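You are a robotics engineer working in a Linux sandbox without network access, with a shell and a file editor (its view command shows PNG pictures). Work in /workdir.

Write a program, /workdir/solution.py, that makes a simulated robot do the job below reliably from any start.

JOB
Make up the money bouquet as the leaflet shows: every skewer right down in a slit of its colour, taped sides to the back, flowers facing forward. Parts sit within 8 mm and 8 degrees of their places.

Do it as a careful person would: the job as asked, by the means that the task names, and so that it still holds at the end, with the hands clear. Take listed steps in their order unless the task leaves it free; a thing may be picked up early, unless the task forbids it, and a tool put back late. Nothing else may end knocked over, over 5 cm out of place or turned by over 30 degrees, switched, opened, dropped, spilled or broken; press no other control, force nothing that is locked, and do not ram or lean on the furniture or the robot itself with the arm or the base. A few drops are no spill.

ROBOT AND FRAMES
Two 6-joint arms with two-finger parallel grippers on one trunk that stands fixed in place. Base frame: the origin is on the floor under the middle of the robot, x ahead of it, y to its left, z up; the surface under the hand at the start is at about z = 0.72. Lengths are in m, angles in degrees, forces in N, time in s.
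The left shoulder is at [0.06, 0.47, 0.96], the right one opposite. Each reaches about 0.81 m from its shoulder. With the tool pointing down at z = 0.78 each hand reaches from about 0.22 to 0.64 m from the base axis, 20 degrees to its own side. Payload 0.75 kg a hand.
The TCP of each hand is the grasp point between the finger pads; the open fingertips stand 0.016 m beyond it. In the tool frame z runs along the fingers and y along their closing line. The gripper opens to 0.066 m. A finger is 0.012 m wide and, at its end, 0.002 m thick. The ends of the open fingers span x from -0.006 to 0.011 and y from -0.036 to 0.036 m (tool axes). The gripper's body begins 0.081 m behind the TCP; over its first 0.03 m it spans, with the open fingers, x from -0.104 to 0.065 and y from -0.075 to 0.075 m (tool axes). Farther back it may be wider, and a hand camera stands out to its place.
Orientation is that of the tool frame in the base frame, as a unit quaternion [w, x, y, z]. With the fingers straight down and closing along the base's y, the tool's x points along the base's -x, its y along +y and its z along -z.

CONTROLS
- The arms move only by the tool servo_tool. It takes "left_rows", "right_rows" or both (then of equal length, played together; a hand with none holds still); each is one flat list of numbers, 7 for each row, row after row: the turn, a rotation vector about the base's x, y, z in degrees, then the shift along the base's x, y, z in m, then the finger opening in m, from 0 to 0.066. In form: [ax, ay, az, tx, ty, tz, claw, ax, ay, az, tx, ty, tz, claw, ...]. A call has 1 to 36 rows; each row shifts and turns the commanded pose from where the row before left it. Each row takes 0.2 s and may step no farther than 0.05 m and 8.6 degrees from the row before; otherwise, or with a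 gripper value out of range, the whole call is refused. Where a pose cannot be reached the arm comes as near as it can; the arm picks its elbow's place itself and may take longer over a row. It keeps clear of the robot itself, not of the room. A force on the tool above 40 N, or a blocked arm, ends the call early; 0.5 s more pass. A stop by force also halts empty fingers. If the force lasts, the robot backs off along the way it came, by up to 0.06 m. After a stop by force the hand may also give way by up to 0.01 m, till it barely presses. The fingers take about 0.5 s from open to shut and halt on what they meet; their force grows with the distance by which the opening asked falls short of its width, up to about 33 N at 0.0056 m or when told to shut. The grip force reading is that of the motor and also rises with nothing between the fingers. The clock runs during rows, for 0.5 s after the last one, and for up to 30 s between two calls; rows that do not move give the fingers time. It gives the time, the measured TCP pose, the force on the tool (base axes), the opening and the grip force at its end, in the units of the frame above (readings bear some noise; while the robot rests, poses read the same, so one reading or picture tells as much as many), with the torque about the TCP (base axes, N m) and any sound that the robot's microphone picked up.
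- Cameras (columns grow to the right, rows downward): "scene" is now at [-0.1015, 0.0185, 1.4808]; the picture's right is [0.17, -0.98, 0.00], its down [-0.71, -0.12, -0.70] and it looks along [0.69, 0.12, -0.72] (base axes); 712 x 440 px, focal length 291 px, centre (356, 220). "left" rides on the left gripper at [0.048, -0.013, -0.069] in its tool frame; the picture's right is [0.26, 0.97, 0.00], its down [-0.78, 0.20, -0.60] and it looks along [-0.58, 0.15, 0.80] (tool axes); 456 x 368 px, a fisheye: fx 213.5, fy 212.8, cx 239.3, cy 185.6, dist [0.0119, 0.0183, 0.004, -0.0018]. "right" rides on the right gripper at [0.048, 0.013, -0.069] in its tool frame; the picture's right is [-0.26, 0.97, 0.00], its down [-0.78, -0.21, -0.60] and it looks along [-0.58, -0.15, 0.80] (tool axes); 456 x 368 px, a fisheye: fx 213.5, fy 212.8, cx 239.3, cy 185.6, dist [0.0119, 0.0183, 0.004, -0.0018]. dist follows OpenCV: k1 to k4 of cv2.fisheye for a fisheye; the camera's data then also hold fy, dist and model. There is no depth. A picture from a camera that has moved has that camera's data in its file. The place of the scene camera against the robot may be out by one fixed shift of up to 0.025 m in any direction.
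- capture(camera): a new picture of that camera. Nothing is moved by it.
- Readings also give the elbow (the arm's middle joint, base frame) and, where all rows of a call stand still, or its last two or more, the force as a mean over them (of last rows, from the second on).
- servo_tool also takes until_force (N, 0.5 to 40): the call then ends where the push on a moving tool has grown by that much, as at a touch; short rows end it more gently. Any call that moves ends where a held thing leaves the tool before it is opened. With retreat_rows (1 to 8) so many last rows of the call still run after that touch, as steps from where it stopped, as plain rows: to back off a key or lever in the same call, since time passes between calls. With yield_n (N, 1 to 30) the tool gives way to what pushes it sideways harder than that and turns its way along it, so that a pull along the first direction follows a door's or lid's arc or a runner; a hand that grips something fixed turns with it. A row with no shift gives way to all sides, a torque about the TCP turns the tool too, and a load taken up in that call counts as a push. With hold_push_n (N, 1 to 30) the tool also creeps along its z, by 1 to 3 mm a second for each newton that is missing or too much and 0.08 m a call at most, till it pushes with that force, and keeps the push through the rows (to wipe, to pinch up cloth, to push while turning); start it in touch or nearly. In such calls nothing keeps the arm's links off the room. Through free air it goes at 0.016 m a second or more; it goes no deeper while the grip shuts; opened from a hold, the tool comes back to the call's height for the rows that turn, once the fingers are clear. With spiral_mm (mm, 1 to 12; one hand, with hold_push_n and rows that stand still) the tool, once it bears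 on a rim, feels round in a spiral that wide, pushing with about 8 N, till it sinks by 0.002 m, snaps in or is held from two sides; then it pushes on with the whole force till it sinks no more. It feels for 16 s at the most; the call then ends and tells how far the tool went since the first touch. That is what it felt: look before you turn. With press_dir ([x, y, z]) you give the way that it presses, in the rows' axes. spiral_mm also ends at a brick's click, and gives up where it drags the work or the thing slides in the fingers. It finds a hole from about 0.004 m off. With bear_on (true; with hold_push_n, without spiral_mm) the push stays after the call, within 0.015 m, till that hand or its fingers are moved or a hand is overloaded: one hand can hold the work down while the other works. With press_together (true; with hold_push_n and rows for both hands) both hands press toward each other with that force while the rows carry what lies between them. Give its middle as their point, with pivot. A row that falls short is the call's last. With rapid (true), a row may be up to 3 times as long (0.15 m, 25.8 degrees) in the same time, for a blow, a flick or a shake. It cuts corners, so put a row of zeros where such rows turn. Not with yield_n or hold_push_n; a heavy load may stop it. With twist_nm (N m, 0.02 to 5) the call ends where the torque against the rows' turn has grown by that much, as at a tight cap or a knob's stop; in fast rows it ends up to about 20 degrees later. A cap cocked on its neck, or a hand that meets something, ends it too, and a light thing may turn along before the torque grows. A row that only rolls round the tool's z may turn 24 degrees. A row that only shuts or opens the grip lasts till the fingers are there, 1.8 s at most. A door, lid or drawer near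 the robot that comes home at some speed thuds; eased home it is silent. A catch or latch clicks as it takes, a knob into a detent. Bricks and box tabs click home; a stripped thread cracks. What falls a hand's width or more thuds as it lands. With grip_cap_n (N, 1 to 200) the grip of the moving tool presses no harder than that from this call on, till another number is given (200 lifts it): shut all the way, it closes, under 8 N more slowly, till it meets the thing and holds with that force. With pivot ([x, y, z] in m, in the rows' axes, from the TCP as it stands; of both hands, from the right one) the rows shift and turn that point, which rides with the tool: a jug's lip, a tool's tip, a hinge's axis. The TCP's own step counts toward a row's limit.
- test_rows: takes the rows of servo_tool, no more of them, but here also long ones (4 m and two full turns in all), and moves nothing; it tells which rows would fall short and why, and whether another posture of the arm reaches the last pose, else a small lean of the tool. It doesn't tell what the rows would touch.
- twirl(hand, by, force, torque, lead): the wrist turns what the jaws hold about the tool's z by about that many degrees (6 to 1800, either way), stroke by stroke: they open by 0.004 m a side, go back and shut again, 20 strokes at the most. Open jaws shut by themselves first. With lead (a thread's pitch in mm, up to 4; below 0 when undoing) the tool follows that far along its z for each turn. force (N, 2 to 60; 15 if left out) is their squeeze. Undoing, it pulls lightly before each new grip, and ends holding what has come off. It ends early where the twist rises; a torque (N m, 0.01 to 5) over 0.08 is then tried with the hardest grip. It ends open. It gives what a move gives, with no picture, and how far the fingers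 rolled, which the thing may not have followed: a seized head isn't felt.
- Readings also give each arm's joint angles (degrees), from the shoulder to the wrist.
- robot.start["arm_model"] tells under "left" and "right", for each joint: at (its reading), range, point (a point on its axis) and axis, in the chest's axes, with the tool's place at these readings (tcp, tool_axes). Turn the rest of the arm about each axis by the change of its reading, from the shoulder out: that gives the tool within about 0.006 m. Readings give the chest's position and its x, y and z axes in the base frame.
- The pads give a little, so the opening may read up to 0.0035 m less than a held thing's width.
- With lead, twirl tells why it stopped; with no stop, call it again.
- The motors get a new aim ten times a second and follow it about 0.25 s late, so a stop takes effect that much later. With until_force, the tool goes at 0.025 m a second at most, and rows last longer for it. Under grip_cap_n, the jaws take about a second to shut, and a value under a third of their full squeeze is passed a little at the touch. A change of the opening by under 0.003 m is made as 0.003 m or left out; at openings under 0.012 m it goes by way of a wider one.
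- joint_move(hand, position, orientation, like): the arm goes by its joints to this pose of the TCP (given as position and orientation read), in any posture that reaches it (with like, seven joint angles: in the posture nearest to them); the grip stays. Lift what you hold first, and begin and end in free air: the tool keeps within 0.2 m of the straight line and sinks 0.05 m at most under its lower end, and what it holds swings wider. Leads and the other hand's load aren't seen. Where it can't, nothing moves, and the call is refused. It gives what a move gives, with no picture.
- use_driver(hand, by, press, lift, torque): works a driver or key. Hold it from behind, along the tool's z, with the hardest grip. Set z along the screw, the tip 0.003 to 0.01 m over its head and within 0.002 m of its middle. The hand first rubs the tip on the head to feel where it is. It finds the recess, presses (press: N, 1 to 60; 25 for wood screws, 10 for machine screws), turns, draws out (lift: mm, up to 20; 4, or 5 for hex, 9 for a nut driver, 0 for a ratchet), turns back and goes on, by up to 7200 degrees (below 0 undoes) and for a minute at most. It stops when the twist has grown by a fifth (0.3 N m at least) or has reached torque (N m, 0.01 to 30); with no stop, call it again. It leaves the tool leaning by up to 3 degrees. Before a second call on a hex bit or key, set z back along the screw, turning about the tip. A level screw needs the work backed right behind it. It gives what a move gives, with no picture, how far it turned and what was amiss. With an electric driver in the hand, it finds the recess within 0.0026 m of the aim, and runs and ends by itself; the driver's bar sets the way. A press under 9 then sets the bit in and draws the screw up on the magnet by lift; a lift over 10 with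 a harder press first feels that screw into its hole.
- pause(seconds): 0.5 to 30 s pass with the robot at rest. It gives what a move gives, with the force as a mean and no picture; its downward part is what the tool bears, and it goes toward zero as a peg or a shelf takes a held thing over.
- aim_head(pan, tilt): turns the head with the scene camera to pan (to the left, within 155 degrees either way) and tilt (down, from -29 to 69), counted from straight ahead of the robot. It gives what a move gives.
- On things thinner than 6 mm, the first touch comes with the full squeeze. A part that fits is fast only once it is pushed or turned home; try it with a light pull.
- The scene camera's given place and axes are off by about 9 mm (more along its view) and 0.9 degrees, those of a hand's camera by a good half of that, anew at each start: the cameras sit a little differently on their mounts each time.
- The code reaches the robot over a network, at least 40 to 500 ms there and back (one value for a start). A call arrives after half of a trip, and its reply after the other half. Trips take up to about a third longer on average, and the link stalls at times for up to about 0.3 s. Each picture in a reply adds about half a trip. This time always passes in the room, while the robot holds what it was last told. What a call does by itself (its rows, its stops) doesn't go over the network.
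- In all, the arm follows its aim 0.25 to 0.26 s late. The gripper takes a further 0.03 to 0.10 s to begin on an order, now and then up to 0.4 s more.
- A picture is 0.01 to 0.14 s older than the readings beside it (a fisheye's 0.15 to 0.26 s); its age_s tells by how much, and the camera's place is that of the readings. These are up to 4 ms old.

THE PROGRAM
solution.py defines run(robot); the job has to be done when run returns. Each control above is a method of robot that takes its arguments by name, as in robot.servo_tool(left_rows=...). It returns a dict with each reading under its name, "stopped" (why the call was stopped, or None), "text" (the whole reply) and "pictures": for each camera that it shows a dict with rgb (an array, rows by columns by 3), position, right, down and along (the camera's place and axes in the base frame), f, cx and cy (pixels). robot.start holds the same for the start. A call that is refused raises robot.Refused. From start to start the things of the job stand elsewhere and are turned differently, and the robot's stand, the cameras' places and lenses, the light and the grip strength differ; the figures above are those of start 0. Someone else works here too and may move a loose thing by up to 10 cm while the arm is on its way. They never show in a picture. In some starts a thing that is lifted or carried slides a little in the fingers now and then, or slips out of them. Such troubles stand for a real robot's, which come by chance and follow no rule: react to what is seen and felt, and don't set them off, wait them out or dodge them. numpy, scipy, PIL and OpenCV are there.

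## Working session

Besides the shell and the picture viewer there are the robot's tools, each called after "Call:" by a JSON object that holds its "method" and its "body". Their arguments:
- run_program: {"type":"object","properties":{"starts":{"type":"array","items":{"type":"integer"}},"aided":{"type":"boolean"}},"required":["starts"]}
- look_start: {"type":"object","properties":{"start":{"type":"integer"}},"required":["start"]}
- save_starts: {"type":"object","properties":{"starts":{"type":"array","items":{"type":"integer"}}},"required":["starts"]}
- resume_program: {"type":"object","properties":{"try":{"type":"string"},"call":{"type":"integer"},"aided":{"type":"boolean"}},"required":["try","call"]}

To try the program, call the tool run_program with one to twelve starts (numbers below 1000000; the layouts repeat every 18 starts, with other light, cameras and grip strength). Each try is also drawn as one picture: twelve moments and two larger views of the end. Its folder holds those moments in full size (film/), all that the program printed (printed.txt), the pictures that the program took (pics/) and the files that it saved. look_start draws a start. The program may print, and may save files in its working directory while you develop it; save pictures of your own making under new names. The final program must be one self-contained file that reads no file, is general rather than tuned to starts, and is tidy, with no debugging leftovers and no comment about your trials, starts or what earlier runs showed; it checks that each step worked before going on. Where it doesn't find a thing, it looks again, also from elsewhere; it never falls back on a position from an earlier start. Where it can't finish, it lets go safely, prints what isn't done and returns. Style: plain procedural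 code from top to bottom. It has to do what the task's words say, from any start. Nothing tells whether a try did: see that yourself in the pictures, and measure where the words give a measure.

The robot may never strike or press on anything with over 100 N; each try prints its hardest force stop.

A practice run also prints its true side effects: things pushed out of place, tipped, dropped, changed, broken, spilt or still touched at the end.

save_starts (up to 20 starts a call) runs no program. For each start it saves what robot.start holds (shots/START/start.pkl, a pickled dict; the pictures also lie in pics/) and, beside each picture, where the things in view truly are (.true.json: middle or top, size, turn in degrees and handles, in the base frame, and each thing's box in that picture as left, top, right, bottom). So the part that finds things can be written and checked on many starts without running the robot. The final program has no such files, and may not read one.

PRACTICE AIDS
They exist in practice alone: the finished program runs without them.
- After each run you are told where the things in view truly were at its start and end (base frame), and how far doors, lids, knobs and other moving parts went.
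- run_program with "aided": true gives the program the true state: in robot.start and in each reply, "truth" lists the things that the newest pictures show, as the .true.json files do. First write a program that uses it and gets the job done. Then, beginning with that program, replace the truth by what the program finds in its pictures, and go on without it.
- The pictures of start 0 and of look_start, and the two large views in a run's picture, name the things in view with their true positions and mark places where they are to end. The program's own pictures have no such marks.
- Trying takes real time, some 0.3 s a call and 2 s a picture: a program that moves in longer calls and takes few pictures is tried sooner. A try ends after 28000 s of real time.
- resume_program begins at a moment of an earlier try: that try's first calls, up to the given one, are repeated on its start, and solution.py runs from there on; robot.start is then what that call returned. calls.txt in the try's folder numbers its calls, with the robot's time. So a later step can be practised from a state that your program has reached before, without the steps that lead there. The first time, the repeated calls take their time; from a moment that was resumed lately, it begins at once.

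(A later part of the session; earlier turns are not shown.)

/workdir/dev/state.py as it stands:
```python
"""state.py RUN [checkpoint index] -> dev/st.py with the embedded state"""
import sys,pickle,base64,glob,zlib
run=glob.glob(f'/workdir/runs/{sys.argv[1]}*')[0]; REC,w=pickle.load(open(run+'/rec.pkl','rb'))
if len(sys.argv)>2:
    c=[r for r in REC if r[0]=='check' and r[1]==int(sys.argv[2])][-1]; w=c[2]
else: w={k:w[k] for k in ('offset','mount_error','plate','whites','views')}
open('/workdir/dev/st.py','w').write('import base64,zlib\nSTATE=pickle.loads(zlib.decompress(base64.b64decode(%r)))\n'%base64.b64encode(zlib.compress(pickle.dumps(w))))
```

View /workdir/pics/z.png

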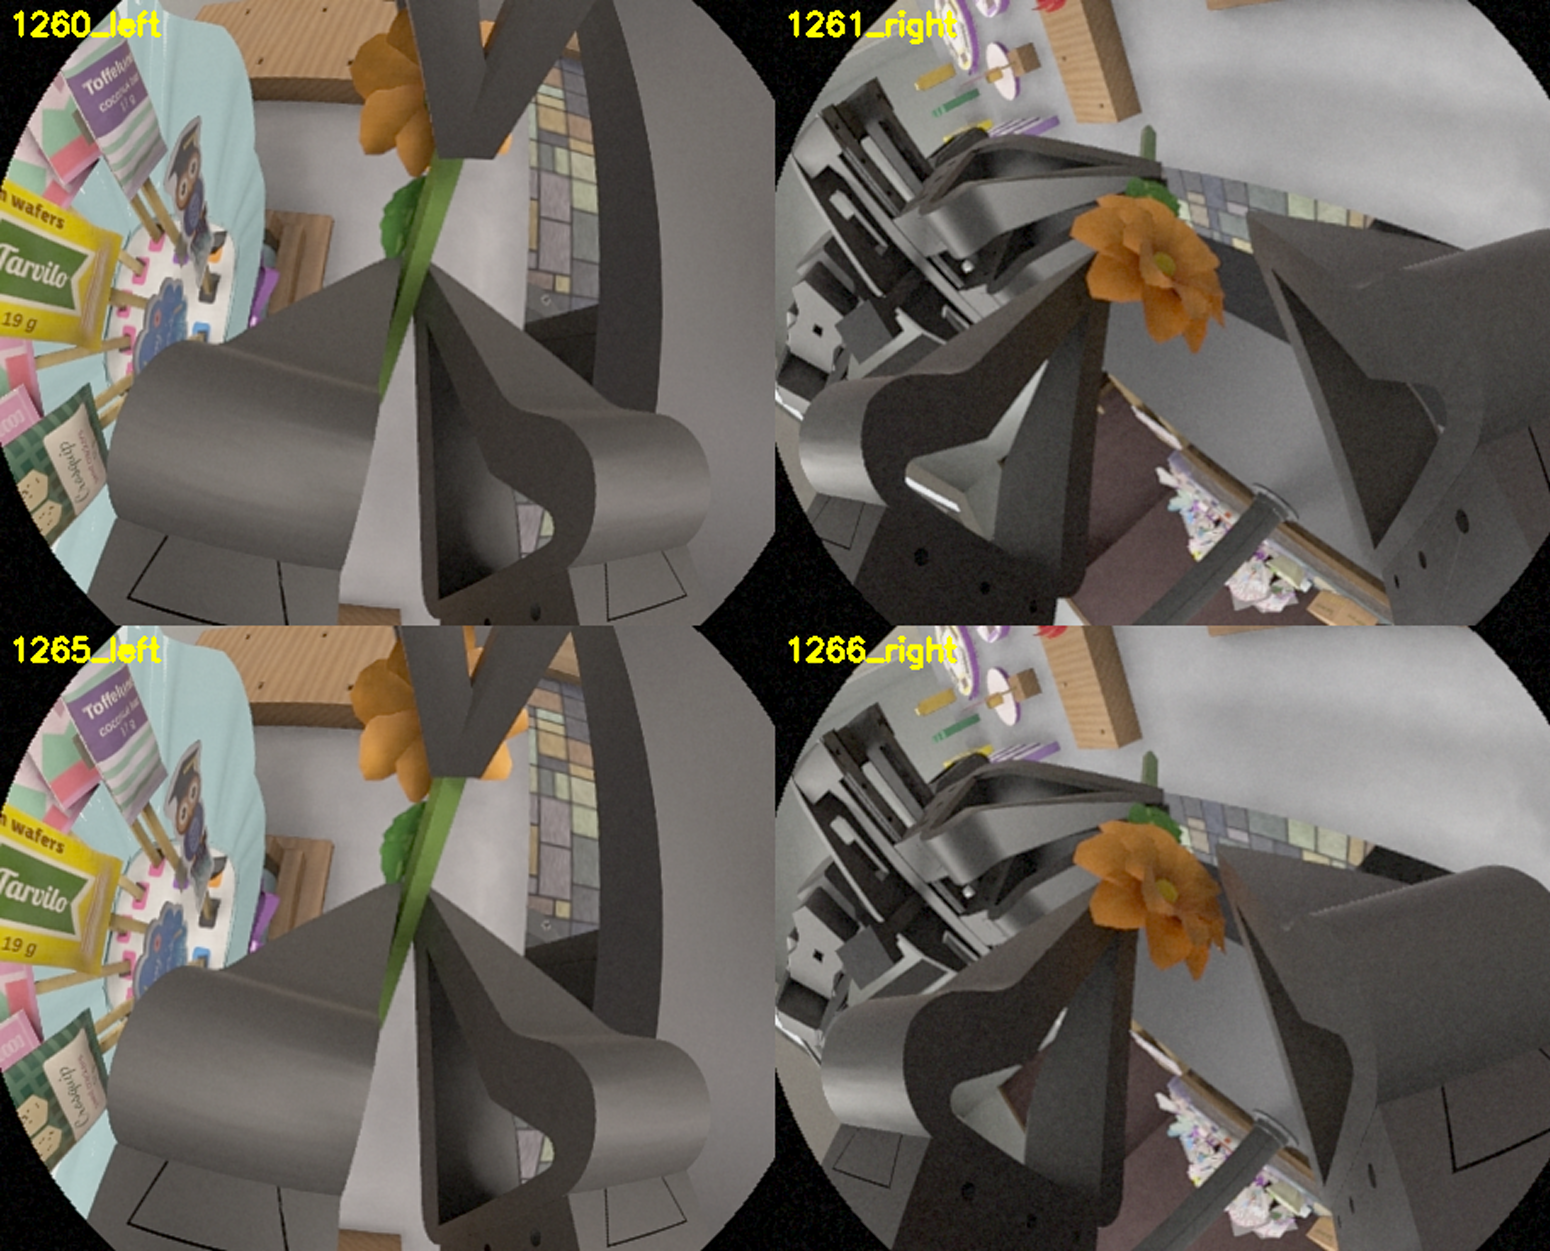

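```bash
cd /workdir && wc -l src/*; grep -n "^def " src/f_look.py src/g_stick.py src/h_find.py | cut -c1-150; grep -n "^def lose" -A10 src/*.py | cut -d- -f3-; grep -n "^def forget" -A8 src/*.py| cut -d- -f3-; sed -n 59,76p src/b_move.py; sed -n 260,330p src/e_route.py
```

```text
   200 src/a_head.py
   206 src/b_move.py
   157 src/c_plate.py
   298 src/d_room.py
   307 src/e_route.py
   157 src/f_look.py
   304 src/g_stick.py
   384 src/h_find.py
   297 src/i_handle.py
   144 src/j_job.py
  2454 total
src/f_look.py:5:def around(centre, near, far, count=350):
src/f_look.py:11:def in_sight(hand, q, targets, scene):
src/f_look.py:23:def viewpoints(hand, targets, eyes, rate, sight, room=0.02):
src/f_look.py:45:def look(hand, targets, eyes, rate, sight=None, room=0.02):
src/f_look.py:61:def effort(hand, q):
src/f_look.py:65:def park(hand):
src/f_look.py:74:def plate_targets():
src/f_look.py:78:def sight_plate(pic, reach=0.0):
src/f_look.py:90:def learn_from(pic, sighting):
src/f_look.py:98:def find_plate():
src/f_look.py:109:def unexplored(height):
src/f_look.py:115:def learn_the_arms():
src/f_look.py:145:def survey_pictures():
src/g_stick.py:5:def chroma(pic, colours):
src/g_stick.py:12:def like_stick(pic, colours, kind):
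src/g_stick.py:20:def ridge(like, half, flank):
src/g_stick.py:29:def stick_end(like, s, near, reach, sign):
src/g_stick.py:37:def other_sticks(T):
src/g_stick.py:44:def find_stick(pic, T, kind, span, reach, swing):
src/g_stick.py:97:def laid_flat(kind, T):
src/g_stick.py:104:def lies_flat(kind, T):
src/g_stick.py:108:def fit_stick(kind, T, sightings, shift, swing):
src/g_stick.py:138:def bare_span(part):
src/g_stick.py:143:def stick_targets(part):
src/g_stick.py:148:def view_stick(part, hand, earlier, by_plate):
src/g_stick.py:165:def end_on(part, hand):
src/g_stick.py:171:def in_view(part, hand):
src/g_stick.py:179:def placed_by_head(pictures, kind, T):
src/g_stick.py:186:def examine(part, hand, shift, swing, by_plate=False, fine=0.001):
src/g_stick.py:220:def glance(part, hand):
src/g_stick.py:229:def body_begins(pic, kind, T):
src/g_stick.py:248:def depth_in(pic, part):
src/g_stick.py:267:def runs_into(slit, T):
src/g_stick.py:273:def seen_depth(part, hand, earlier):
src/g_stick.py:293:def set_by_plate(pic):
src/g_stick.py:301:def set_pose(part, T):
src/h_find.py:13:def like_tint(pic, colours, tint):
src/h_find.py:18:def in_frame(pic, points):
src/h_find.py:26:def table_grid(cell, height, half_width=0.36):
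src/h_find.py:30:def find_racks(pictures):
src/h_find.py:50:def stick_votes(pic, spots):
src/h_find.py:64:def crossing(votes, ways):
src/h_find.py:70:def body_match(kind, T, pictures, either_side=False):
src/h_find.py:83:def note_standing(pictures, racks, kinds):
src/h_find.py:112:def colour_spots(pictures, kind):
src/h_find.py:132:def stripes_in(pic, kind):
src/h_find.py:140:def stick_match(pictures, kind, poses, span=None):
src/h_find.py:150:def lying_pose(pictures, kind, centre):
src/h_find.py:162:def found_by_head(pictures, kind):
src/h_find.py:171:def unclaimed(begin, end):
src/h_find.py:176:def skewer_lines(pictures, kind):
src/h_find.py:195:def sides_agree(kind, T, pictures):
src/h_find.py:214:def tape_match(kind, T, pictures):
src/h_find.py:223:def found_by_skewer(pictures, kind):
src/h_find.py:239:def loose_parts(pictures, kind):
src/h_find.py:246:def agreement(kind, T, pictures):
src/h_find.py:261:def hand_for(spot):
src/h_find.py:265:def views_of(spot, hand, count, near, far, spread, without=None):
src/h_find.py:279:def settle_pose(pictures, kind, T):
src/h_find.py:304:def look_closer(kind, T):
src/h_find.py:317:def missing_kinds():
src/h_find.py:329:def search(kind, pictures):
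src/h_find.py:353:def survey(pictures):
src/h_find.py:374:def find_in_hand(part):
src/d_room.py:90:def lose(part):
    """Note that a part has left the fingers: it stays in the slit or rack that it stood in, or else it has fallen."""
    hand = part['hand']
    if not part['sunk']:
        forget(part)
    part['hand'] = None
    let_go(hand, part['grasp']['claw'], 0.03 * bool(part['sunk']))
    raise Trouble('it has slipped out of the fingers')


def held(hand):
src/d_room.py:82:def forget(part):
    """Give up a part's place. Where it stood stays an obstacle till it is found again."""
    W['last_seen'][part['kind']] = apply(pose_of(part), (0, 0, 0.09))
    if part['sunk']:
        W['shadows'][part['kind']] = part_boxes(part['kind'], part['pose'])
    W['parts'] = [other for other in W['parts'] if other is not part]


def lose(part):
def by_joints(hand, q):
    """Go by the joints to a nearby posture. Unlike rows, this passes a straight wrist and sets the command afresh."""
    W['trim'][hand], W['way'][hand] = np.zeros(6), np.zeros(6)
    command = command_for(hand, q, 0)
    T = forward(hand, command)
    try:
        take_reply(W['robot'].joint_move(hand=hand, position=T[:3, 3].tolist(),
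                                         orientation=np.roll(Rotation.from_matrix(T[:3, :3]).as_quat(), 1).tolist(),
                                         like=np.degrees(np.insert(command, 2, 0)).tolist()))
    except W['robot'].Refused:
        return False
    W['command'][hand] = W['motors'][hand] if W['reply']['stopped'] else command
    return not W['reply']['stopped']


def divide(hand, path, step):
    """Postures along a path, so close together that the tool goes no farther than step from one to the next."""
    out = [path[0]]

def passed_on(hand, grasp, routes, count, limit=np.inf):
    """The first few routes on which a grasp gives way to one of these routes of the other hand."""
    found = []
    for cost, chain in routes:
        if len(found) == count or cost + PASS_COST > limit:
            break
        apart = hands_apart(hand, grasp, chain[0])
        if apart > (0.004 if grasp.get('real') else 0.007):
            found.append((cost + PASS_COST + 0.003 / (apart - 0.002), [grasp] + chain))
    return found


def routes_into(part, slit):
    """Each hand's routes into a slit, best first."""
    if W.get('routes', [None])[0] != slit:
        scene, grasps = surroundings(without=part), W['grasps'][part['kind']]
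        stages = [{hand: sorted(sum((straight_in(slit, hand, grasp, scene) for grasp in grasps), []), key=first)[:20]
                   for hand in HANDS}]
        for _ in range(2):
            stages.append({hand: sorted(sum((passed_on(hand, grasp, stages[-1][OTHER[hand]], 1) for grasp in grasps[::3]), []),
                                        key=first) for hand in HANDS})
        W['routes'] = slit, {hand: sorted(sum((stage[hand] for stage in stages), []), key=first) for hand in HANDS}
    return W['routes'][1]


def onward(part, slit, hand, grasp, count, limit=np.inf):
    """The routes from a grasp into a slit, best first."""
    return sorted(straight_in(slit, hand, grasp, surroundings(without=part))
                  + passed_on(hand, grasp, routes_into(part, slit)[OTHER[hand]], count, limit), key=first)


def workable(part, hand, chain):
    """Whether there is a place for each passing on in a chain of grasps."""
    for gives, takes in zip(chain, chain[1:]):
        if not meeting(part, hand, gives, takes, 100):
            return False
        hand = OTHER[hand]
    return True


def best_pick(part, slit):
    """The cost, hand and chain of grasps with which to pick a part up for a slit; or None."""
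    ways, options = ways_to(part), []
    for cost, hand, grasp in sorted(sum(([way for way in ways if way[1] == hand][:60] for hand in HANDS), []), key=first):
        limit = min(options, key=first, default=[np.inf])[0] + 1 - cost
        options += [(cost + more, hand, chain) for more, chain in onward(part, slit, hand, grasp, 4, limit)[:3]]
    return next((option for option in sorted(options, key=first)[:25] if workable(part, *option[1:])), None)
```

```bash
cd /workdir && sed -n 97,228p src/g_stick.py; sed -n 1,25p src/h_find.py; sed -n 70,82p src/h_find.py; sed -n 246,260p src/h_find.py; sed -n 374,384p src/h_find.py; sed -n 1,36p src/b_move.py
```

```text
def laid_flat(kind, T):
    """The pose nearest to T in which a part lies flat on the table."""
    x, z, half = UP * np.sign(T[2, 0]), unit(T[:3, 2] * (1, 1, 0)), KINDS[kind][2] / 2
    height = W['plate'][2, 3] - TABLE_DROP + (KINDS[kind][4] - STICK_HALF[0] if x[2] > 0 else STICK_HALF[0])
    return frame(np.c_[x, np.cross(z, x), z], np.r_[apply(T, UP * half)[:2], height] - half * z)


def lies_flat(kind, T):
    return abs(T[2, 2]) < 0.03 and abs(T[2, 3] - laid_flat(kind, T)[2, 3]) < 0.004


def fit_stick(kind, T, sightings, shift, swing):
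    """The pose near T that agrees best with sightings (eye, rays), its uncertainty across and along, the rays that fit."""
    pivot, doubt = frame(p=(0, 0, KINDS[kind][2] / 2)), np.repeat([swing, shift], [2, 3])
    seen = [(eye, way, k == 2) for eye, ways in sightings for k, way in enumerate(ways)]
    if lies_flat(kind, T):
        doubt[1:3] = 0.01, 0.0015

    def posed(x):
        return T @ pivot @ nudge([x[0], x[1], 0, *x[2:]]) @ inverse(pivot)

    def misfit(x):
        P, misses = inverse(posed(x)), list(x / doubt)
        for eye, way, is_point in seen:
            eye, way = apply(P, eye), P[:3, :3] @ way
            flat, error = norm(way[:2]), 0.0002 + 0.0015 * norm(eye - pivot[:3, 3])
            if is_point:
                misses.append((eye[2] - way[2] * (eye[:2] @ way[:2]) / flat ** 2 - 0.0008) * flat / 1.5 / error)
            else:
                misses.append((eye[0] * way[1] - eye[1] * way[0]) / flat / error)
        return np.array(misses)

    while True:
        fit = least_squares(misfit, np.zeros(5), x_scale=[0.02, 0.02, 0.001, 0.001, 0.001], loss='soft_l1', f_scale=1.5)
        if abs(fit.fun[5:]).max(initial=0) < 3.5:
            break
        del seen[abs(fit.fun[5:]).argmax()]
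    spread = np.linalg.inv(fit.jac.T @ fit.jac + 1e-6 * np.eye(5))
    return posed(fit.x), np.sqrt(np.linalg.eigvalsh(spread[2:4, 2:4])[-1]), np.sqrt(spread[4, 4]), seen


def bare_span(part):
    """The stretch of a part's skewer that is neither in a slit nor behind the body."""
    return part['sunk'] + 0.005, KINDS[part['kind']][2] - (0.02 if 'daisy' in part['kind'] else 0.002)


def stick_targets(part):
    low, high = bare_span(part)
    return apply(pose_of(part), [(0, 0, s) for s in np.linspace(low - 0.003, min(high, low + 0.05), 6)])


def view_stick(part, hand, earlier, by_plate):
    """Take a picture of a part's skewer, from another side than the earlier ones (places of the eye)."""
    T, targets = pose_of(part), stick_targets(part)
    centre, others = targets[1], other_sticks(T)[::5]
    sides = [unit(np.cross(T[:3, 2], eye - centre)) for eye in earlier]

    def rate(q, eye):
        way = unit(eye - centre)
        side, backdrop = np.cross(T[:3, 2], way), norm(np.cross(others - centre, way)).min()
        return (0.8 * effort(hand, q) + 6 * norm(eye - centre) + 3 * max(0.7 - side @ side, 0) + max(0.6 - 60 * backdrop, 0)
                + 2.5 * max([(unit(side) @ other) ** 2 for other in sides], default=0) + 4 * by_plate * max(0.45 - way[2], 0))

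    sight = surroundings(hand, without=part, extra=part_boxes(part['kind'], T)[1:])
    targets = np.vstack([targets, targets[:2]] + [plate_targets()[1::2]] * by_plate)
    return look(hand, targets, around(centre, 0.11, 0.26), rate, sight)


def end_on(part, hand):
    """Whether a hand's camera looks along a part's skewer."""
    way = apply(inverse(pose_of(part)) @ tool(hand), camera_in_tool(hand)[:3, 3]) - UP * 0.04
    return norm(unit(way)[:2]) < 0.3


def in_view(part, hand):
    """Whether a hand's camera, as it stands, has a good view of a part's skewer."""
    targets = stick_targets(part)
    sight = surroundings(hand, without=part, extra=part_boxes(part['kind'], pose_of(part))[1:])
    return (norm(targets[0] - tool(hand)[:3, 3]) < 0.22 and not end_on(part, hand)
            and in_sight(hand, joints(hand), targets, sight).mean() > 0.6)


def placed_by_head(pictures, kind, T):
    """A daisy's pose, slid along its stem to where its head is seen."""
    head = apply(T, [(-0.007, y, z) for y in (-0.015, 0, 0.015) for z in (0.082, 0.1, 0.118)])
    begins = [body_begins(pic, kind, T) for pic in pictures if in_frame(pic, head).mean() > 0.8]
    return raised(T, np.median([begin - KINDS[kind][2] for begin in begins if begin] or [0]))


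def examine(part, hand, shift, swing, by_plate=False, fine=0.001):
    """Measure a part's pose with a hand's camera, and the holder's if it helps; False if it is not where expected."""
    guess, kind, holder = pose_of(part), part['kind'], part['hand']
    pictures, eyes, sightings, hits, missed = [], [], [], 0, 0
    point_hidden = part['sunk'] or holder and part['grasp']['height'] < 0.03
    for name in [holder] * bool(holder and not end_on(part, holder)) + [hand] * bool(in_view(part, hand)) + [None] * 4:
        pic = picture(name) if name else view_stick(part, hand, eyes, by_plate)
        if pic is None:
            break
        if by_plate:
            set_by_plate(pic)
        ways = find_stick(pic, guess, kind, bare_span(part), 3 * shift, 3 * swing)
        if ways or pic['name'] == hand:
            eyes.append(pic['camera'][:3, 3])
        if pic['name'] == hand:
            hits, missed = hits + bool(ways), missed + (not ways)
        if ways:
            pictures.append(pic)
            sightings.append((pic['camera'][:3, 3], ways))
            T, across, along, fitting = fit_stick(kind, guess, sightings, shift, swing)
            # A point that is seen far from where it was expected has to be seen twice.
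            points = sum(is_point for _, _, is_point in fitting)
            placed = along < 0.0021 and (points > 1 or abs(gap(guess, T)[5]) < 0.0045)
            if hits and across < fine and (placed or point_hidden):
                missed = 0
                break
        if missed > 2:
            break
    if not hits or hits < missed:
        return False
    set_pose(part, placed_by_head(pictures, kind, T) if 'daisy' in kind and not placed else T)
    return True


def glance(part, hand):
    """Correct a part's pose by one picture from where a hand stands; False if the skewer is not where expected."""
    pic, T = picture(hand), pose_of(part)
    ways = find_stick(pic, T, part['kind'], bare_span(part), 0.006, 0.06)
    if ways:
        set_pose(part, fit_stick(part['kind'], T, [(pic['camera'][:3, 3], ways)], 0.0015, 0.025)[0])
    return bool(ways)




# ---------------------------------------------------------------- finding the parts

# Each kind's telling colour (see chroma), its spread, and the stretch of the part that shows it.
TINTS = {'note': (0.22, -0.08, 0.15, 0.15, 0.13, 0.2), 'wafers': (0.12, 1.7, 0.17, 0.8, 0.1, 0.18),
         'crackers': (-0.04, 0.27, 0.2, 0.09, 0.126, 0.163), 'sweet': (0.25, -0.37, 0.14, 0.14, 0.12, 0.145),
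         'owl': (-0.08, -0.36, 0.13, 0.14, 0.095, 0.115), 'greeting': (-0.47, -0.33, 0.2, 0.14, 0.085, 0.125),
         'red daisy': (1.05, -0.08, 0.35, 0.22, 0.08, 0.12), 'orange daisy': (0.43, 0.9, 0.16, 0.33, 0.08, 0.12)}
WOOD, WAFERS_LABEL = (0.34, 0.33, 0.16, 0.14), (-0.35, 0.7, 0.22, 0.5)


def like_tint(pic, colours, tint):
    a, b = chroma(pic, colours)
    return np.float32(np.exp(-((a - tint[0]) / tint[2]) ** 2 - ((b - tint[1]) / tint[3]) ** 2))


def in_frame(pic, points):
    """Which points lie in the picture, and not behind any fingers."""
    pixels, (rows, columns) = project(pic, points), pic['image'].shape[:2]
    ahead = unit(points - pic['camera'][:3, 3]) @ pic['camera'][:3, 2] > 0.5
    inside = (pixels > 0).all(-1) & (pixels < (columns - 1, rows - 1)).all(-1)
    return ahead & inside & unhidden(pic, points)


def body_match(kind, T, pictures, either_side=False):
    """How well the pictures show a kind's colour where a part at pose T would have it."""
    y, z = np.meshgrid(np.linspace(-0.42, 0.42, 9) * KINDS[kind][3], np.linspace(*TINTS[kind][4:], 9))
    points, shares = apply(T, np.stack([0 * y + STICK_HALF[0] - KINDS[kind][4] / 2, y, z], -1)), [(0, 0.25)]
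    for pic in pictures:
        way, seen = points[4, 4] - pic['camera'][:3, 3], in_frame(pic, points)
        facing = abs(unit(way) @ T[:3, 0]) if either_side or kind == 'note' else unit(way) @ T[:3, 0]
        if facing > 0.15 and seen.mean() > 0.3:
            like = like_tint(pic, sample(pic['image'], project(pic, points[seen])), TINTS[kind])
            shares.append((like.mean(), facing * seen.mean() * 0.3 / norm(way)))
    return np.average([share for share, _ in shares], weights=[weight for _, weight in shares])


def agreement(kind, T, pictures):
    """How alike the pictures make the body of a part look if it is at pose T."""
    _, length, body, width, thickness = KINDS[kind]
    y, z = np.meshgrid(np.linspace(-0.65, 0.65, 31) * width, np.arange(body, length, 0.002))
    points, pairs = apply(T, np.stack([0 * y + STICK_HALF[0] - thickness / 2, y, z], -1)), [(0, 0.3)]
    views = [(cv2.GaussianBlur(sample(pic['image'], project(pic, points)), (0, 0), 1), in_frame(pic, points),
              unit(pic['camera'][:3, 3] - points[0, 15]) @ T[:3, 0]) for pic in pictures]
    for (a, seen_a, facing_a), (b, seen_b, facing_b) in combinations(views, 2):
        both = seen_a & seen_b
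        if facing_a * facing_b > 0 and both.mean() > 0.3:
            a, b = [unit((view[both] - view[both].mean(0)).ravel()) for view in (a, b)]
            pairs.append((a @ b, facing_a * facing_b * both.mean()))
    return np.average([alike for alike, _ in pairs], weights=[weight for _, weight in pairs])


def find_in_hand(part):
    """Look for a held part that may have swung or slid in the fingers; False if it is not there."""
    hand, pinch = part['hand'], frame(p=(0, 0, 0.007))
    pictures = [picture(hand)] + views_of(apply(tool(hand), pinch[:3, 3]), OTHER[hand], 3, 0.22, 0.34, 0.05, part)
    holds = [pinch @ frame(spin(1, angle)) @ inverse(pinch) @ raised(part['hold'], slide)
             for angle in range(-180, 180, 2) for slide in (0, -0.015, 0.015)]
    poses = tool(hand) @ np.array(holds)
    score = stick_match(pictures, part['kind'], poses)
    best = max(np.argsort(-score)[:40], key=lambda i: score[i] * body_match(part['kind'], poses[i], pictures, True) ** 0.25)
    part['hold'] = holds[best]
    return score[best] > 0.04 and examine(part, OTHER[hand], 0.007, 0.05)


# ---------------------------------------------------------------- moving

JOINT_STIFFNESS = np.array([80, 80, 80, 50, 40, 40])


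def take_reply(reply):
    W['reply'] = reply
    for hand in HANDS:
        W['motors'][hand] = read_joints(reply, hand)


def joints(hand):
    """The arm's true posture."""
    return W['motors'][hand] + W['offset'][hand]


def tool(hand):
    return forward(hand, joints(hand))


def drag(hand, q):
    """By how much the arm's weight bends the joints from their commands, and by how much friction holds them back."""
    _, _, wrist, elbow, _ = links(hand, q)
    outward = turn(2, -SIDE[hand] * q[0])[:, 0]
    sag = np.array([0, (2.2 * wrist + 0.5 * elbow - 2.7 * shoulder(hand)) @ outward, 2.1 * (wrist - elbow) @ outward, 0, 0, 0])
    return np.radians(sag), np.radians([0.15, max(0.3, 0.75 * sag[1]), 0.5, 0.22, 0.25, 0.2])


def command_for(hand, q, way):
    """The command that brings the arm to rest at posture q when its joints come from the given ways."""
    sag, friction = drag(hand, q)
    return q - W['offset'][hand] + friction * way - sag + W['trim'][hand]
```

```bash
cd /workdir && cat dev/y1.py | head -90; cat dev/mk.sh; wc -l dev/state.py; grep -h -i "close_on\|closed\|pass_on" runs/058_*/printed.txt | head -12
```

```text
LIMIT=26000
def experiment(robot):
    real_run(robot)
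    picture('scene')
#!/bin/bash
cd /workdir; cat src/*.py dev/dbg.py "$@" > solution.py; python3 -m py_compile solution.py
7 dev/state.py
```

```bash
cd /workdir && cat dev/dbg.py | cut -c1-220; ls runs | awk -F_ '{print $1}' | uniq -c | tr '\n' ' '; tail -45 runs/058_start192/printed.txt 2>/dev/null | cut -c1-200
```

```text
# ---- development wrappers
import builtins, pickle, time, copy
np.set_printoptions(precision=1, suppress=True, linewidth=200)
LAST={}; T0=time.time(); LIMIT=1e9
LOGF=open('log.txt','w'); REC=[]
def log(*a): builtins.print(*a,file=LOGF,flush=True)
def print(*a): log('!!',*a,'t',W['reply']['time'],'pic',npic()-1,'call',LAST.get('calls'))
def npic(): return sum(r[0]=='pic' for r in REC)
class Enough(Exception): pass
_follow=follow
def follow(hand,path,step=0.03,**o):
    b=joints(hand); ok=_follow(hand,path,step,**o); r=W['reply']
    REC.append(('move',hand,b,path[-1],W['command'][hand],W['motors'][hand],W['way'][hand].copy(),W['offset'][hand].copy(),r[hand+'_force'],r[hand+'_torque'],ok))
    T=forward(hand,path[-1])
    if W.get('verbose',0) or not ok: log('  mv',hand[0],'t',r['time'],'to',T[:3,3]*1000,'err',(tool(hand)[:3,3]-T[:3,3])*1000,np.degrees(rotvec(tool(hand)[:3,:3]@T[:3,:3].T)),'F',r[hand+'_force'],'w',r[hand+'_opening'],'
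    return ok
_picture=picture
def picture(name):
    p=_picture(name); p['index']=npic()
    REC.append(('pic',name,p['camera'].copy(),{h:tool(h) for h in HANDS},dict(claws={h:W['reply'][h+'_opening'] for h in HANDS},motors={h:W['motors'][h].copy() for h in HANDS},truth=LAST.get('truth'),parts=copy.deepcopy(
    return p
def dump(): pickle.dump((REC,{k:v for k,v in W.items() if k not in('robot','reply','grasps')}),open('rec.pkl','wb'))
class Spy:
    def __init__(s,r): s.r=r; s.start=r.start; s.Refused=r.Refused
    def call(s,k,a):
        if time.time()-T0>LIMIT: raise Enough()
        try: return getattr(s.r,k)(**a)
        except s.Refused as e: log('REFUSED',k,str(e)[:300]); raise
    def __getattr__(s,k):
        def f(**a):
            r=s.call(k,a); LAST['calls']=LAST.get('calls',0)+1
            if k=='capture':
                LAST['truth']=r.get('truth')
                for t in LAST['truth'] or []:
                    if t['name'].startswith('wrapped'): LAST.setdefault('foot',t['centre'])
            if r.get('sound'): log('SOUND',r.get('time'),r['sound'],'call',LAST['calls'])
            if r.get('stopped') or any('out of reach' in x for x in r): log('STOPPED',r.get('time'),k,r.get('stopped'),[r[x] for x in r if 'out of reach' in x],'call',LAST['calls'])
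            return r
        return f
real_run=run
def run(robot):
    try: experiment(Spy(robot))
    except Enough: log('time limit')
    except Exception:
        import traceback; log(traceback.format_exc())
    finally: checkpoint('end'); dump()
NAMES={'banknote':'note','yellow w':'wafers','green cr':'crackers','purple sweet on':'sweet','black ow':'owl','blue gre':'greeting','red silk':'red daisy','orange s':'orange daisy'}
def kind_of(t): return next((v for k,v in NAMES.items() if t['name'].startswith(k) and 'carton' not in t['name']),None)
def frame_off():
    f=LAST.get('foot'); return W['plate'][:3,3]-(f[0]-0.049,f[1],0.797) if f is not None else np.zeros(3)
def middle(kind): _,L,b,w,th=KINDS[kind]; return np.array((0.0012-th/2,0,L/2))
def nearest_truth(part):
    tr=[t for t in (LAST.get('truth') or []) if kind_of(t)==part['kind']]; c=apply(pose_of(part),middle(part['kind']))
    return min(tr,key=lambda t:norm(t['centre']-c),default=None)
def vs_truth(part):
    t=nearest_truth(part); T=pose_of(part)
    if not t: return 'no truth'
    return 'true-est %s tilt %d/%.0f yaw %d'%((t['centre']+frame_off()-apply(T,middle(part['kind'])))*1000,t['tilt'],np.degrees(np.arccos(T[2,2])),t['yaw'])
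def true_in_slit(part,slit):
    t=nearest_truth(part)
    return 'TRUE %s tilt %d/%.0f'%((apply(inverse(slit_frame(slit)),t['centre']+frame_off())-middle(part['kind']))*1000,t['tilt'],np.degrees(np.arccos(slit_frame(slit)[2,2]))) if t else ''
def gname(g):
    G=g['G']; z=G[:3,2]
    if g['style']=='rim': return 'rim(%s,k%.0f,p%.0f,%s)'%('face' if z[0]>0 else 'back',np.degrees(np.arctan2(z[1],-z[2])),np.degrees(np.arcsin(np.clip(np.hypot(z[1],z[2]),0,1))),'u' if G[0,0]*z[0]>0 else 'f')
    return '%s(s%.0f,%s%.0f,%s)'%(g['style'],g['height']*1000,'p' if g['style']!='face' else 'a',np.degrees(np.arctan2(-z[2],z[0] if g['style']!='face' else z[1])),('u' if G[2,0]<0 else 'f')+skname(g))
def skname(g): return '' if 'skew' not in g or g.get('real') else '<%.0f,%.0f%s>'%(*np.degrees(rotvec(g['skew'][:3,:3]))[[0,2]],'T'*g['tight'])
def checkpoint(tag=''):
    n=LAST.get('calls',0); REC.append(('check',n,copy.deepcopy({k:v for k,v in W.items() if k not in('robot','reply','grasps')}),copy.deepcopy(LAST.get('foot')))); log('CHECK',n,tag,'t',W['reply']['time'],'real %.0f cpu 
def wrap(name,after=None,before=None):
    f=globals()[name]
    def g(*a,**k):
        if before: before(*a,**k)
        r=f(*a,**k)
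        if after: after(r,*a,**k)
        return r
    globals()[name]=g
wrap('find_stick',lambda r,pic,T,kind,span,reach,swing: REC.append(('find',pic['index'],pic['camera'].copy(),T.copy(),kind,span,reach,swing,r)) or FITS.append('' if r else '%dx'%pic['index']))
FITS=[]
def after_fit(r,kind,T,s,*a):
    d=gap(T,r[0]); LAST['fit']='rot %s tip %s sd %.1f %.1f %s'%(np.degrees(d[:2]),d[3:]*1000,r[1]*1000,r[2]*1000,''.join(str(len(ways)) for _,ways in s))
wrap('fit_stick',after_fit)
def fresh_fit(*a,**k): FITS.clear(); LAST['fit']=''; LAST['p0']=npic()
wrap('examine',lambda r,part,hand,*a,**k: log('  examine',hand[0],r,'pic %d-%d'%(LAST['p0'],npic()-1),*filter(None,FITS),LAST['fit'],vs_truth(part)),fresh_fit)
wrap('glance',lambda r,part,hand,*a,**k: log('  glance',hand[0],r,'pic',npic()-1,LAST['fit'],vs_truth(part)),fresh_fit)
wrap('seen_depth',lambda r,part,hand,eyes: log('  depth',hand[0],r and round(r*1000,1),'pic',npic()-1,LAST['fit'],true_in_slit(part,part['slit'])),fresh_fit)
wrap('grip',lambda r,hand,o,**k: o<0.001 and not k and log('  grip',hand[0],r,W['reply'][hand+'_gripper_force']))
TIPS=[]
wrap('tip_in',lambda r,slit,part: TIPS.append(r*1000))
wrap('peck',lambda r,part,slit,aim: log('  enter',r,*[t-np.r_[aim,0]*1000 for t in TIPS],'call',LAST['calls']),lambda *a: TIPS.clear())
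wrap('gone_in',lambda r,part,slit: log('  in_mouth',r,'call',LAST['calls'],true_in_slit(part,slit) if by_body(part['grasp']) and part['sunk'] else ''))
GL=[]
wrap('follow',lambda r,hand,*a,**k: held(hand) and GL.append(pose_of(held(hand))[:3,3]))
wrap('slide',lambda r,part,mouth,goal: log('  slide to %.0f:'%(goal*1000),*['%.0f'%(apply(inverse(mouth),p)[2]*1000) for p in GL],'aside',apply(inverse(mouth),pose_of(part)[:3,3])[:2]*1000),lambda *a: GL.clear())
wrap('step_aside',None,lambda hand: log('  step_aside',hand[0],'call',LAST['calls']))
wrap('home_in',lambda r,hand,*a,**k: norm(r)>0.002 and log('  home',hand[0],r*1000))
wrap('best_pick',lambda r,part,slit: log(' PICK',part['kind'],r and (r[1],round(float(r[0]),1),' > '.join(map(gname,r[2])))))
wrap('pass_on',None,lambda part,takes: log(' PASS',part['hand'][0],gname(as_held(part)),'>',gname(takes),'call',LAST['calls']))
wrap('put_in',None,lambda part,slit: log(' PUT',part['hand'][0],gname(as_held(part)),'call',LAST['calls']))
wrap('take',None,lambda part,hand,grasp,lightly=False: lightly and log(' PRESS',hand[0],gname(grasp),'call',LAST['calls']))
wrap('find_in_hand',lambda r,part: log('  find_in_hand',r,vs_truth(part)))
wrap('loose_parts',lambda r,pics,kind: log('  loose',kind,len(pics),*['%.2f %s'%(q,(apply(T,(0,0,0.1))-W['plate'][:3,3])*1000) for q,T in r[:2]],'pic',npic()-1))
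wrap('settle_pose',lambda r,pics,kind,T: log('  settle',r is not None and ('down' if r[2,0]>0 else 'UP','roll %.0f body %.2f'%(np.degrees(np.arcsin(r[2,1])),body_match(kind,r,pics,True)),vs_truth(dict(kind=kind,hand=None
wrap('add_part',lambda r,kind,T,sunk: log('  add',kind,(T[:3,3]-W['plate'][:3,3])*1000))
wrap('survey',lambda r,p: log('racks',*[np.r_[apply(inverse(W['plate']),T[:3,3])-h,apply(inverse(W['plate']),T[:3,3])+h][[0,1,3,4]]*1000 for T,h in W['racks']]),lambda p: log('plate',W['plate'][:3,3]*1000,'off',frame_off
wrap('fill',lambda r,slit: log('SLIT',slit,'done' if r else 'FAILED'),lambda slit: checkpoint('slit %d'%slit))
_by=by_joints
def by_joints(hand,q):
    b=joints(hand); t=W['reply']['time']; ok=_by(hand,q)
    if not ok or abs(joints(hand)-q).max()>0.04: log('  jm',hand[0],ok,'%.1fs'%(W['reply']['time']-t),np.degrees(q-b),'err',np.degrees(joints(hand)-q),W['reply']['stopped'])
    return ok
def restore(robot,run,n):
    R=[r for r in pickle.load(open('/workdir/runs/%s/rec.pkl'%run,'rb'))[0] if r[0]=='check' and r[1]==n][0]
    W.update(R[2],robot=robot); LAST['foot']=R[3]; LAST['calls']=n; take_reply(robot.start); W.pop('routes',None)
    W['grasps'] = {kind: stick_grasps(kind) + face_grasps(kind) for kind in KINDS}
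      1 002       1 003       3 004       1 005       1 006       1 007       1 008       1 009       1 010       1 011       1 012       1 013       1 014       1 015       2 016       1 017       1 018       1 019       1 020       1 021       1 022       1 023       1 024       4 025       6 026       4 027       2 028       1 029       1 030      12 031       1 032       1 033       1 034      12 035      12 036      12 037       9 038      12 039      12 040      12 041       4 042       1 043       1 044       1 045       1 046       1 047       1 048       1 049       1 050       1 051       1 052       1 053       1 054       1 055      12 056      12 057      12 058      12 059       1 060       1 061 
```

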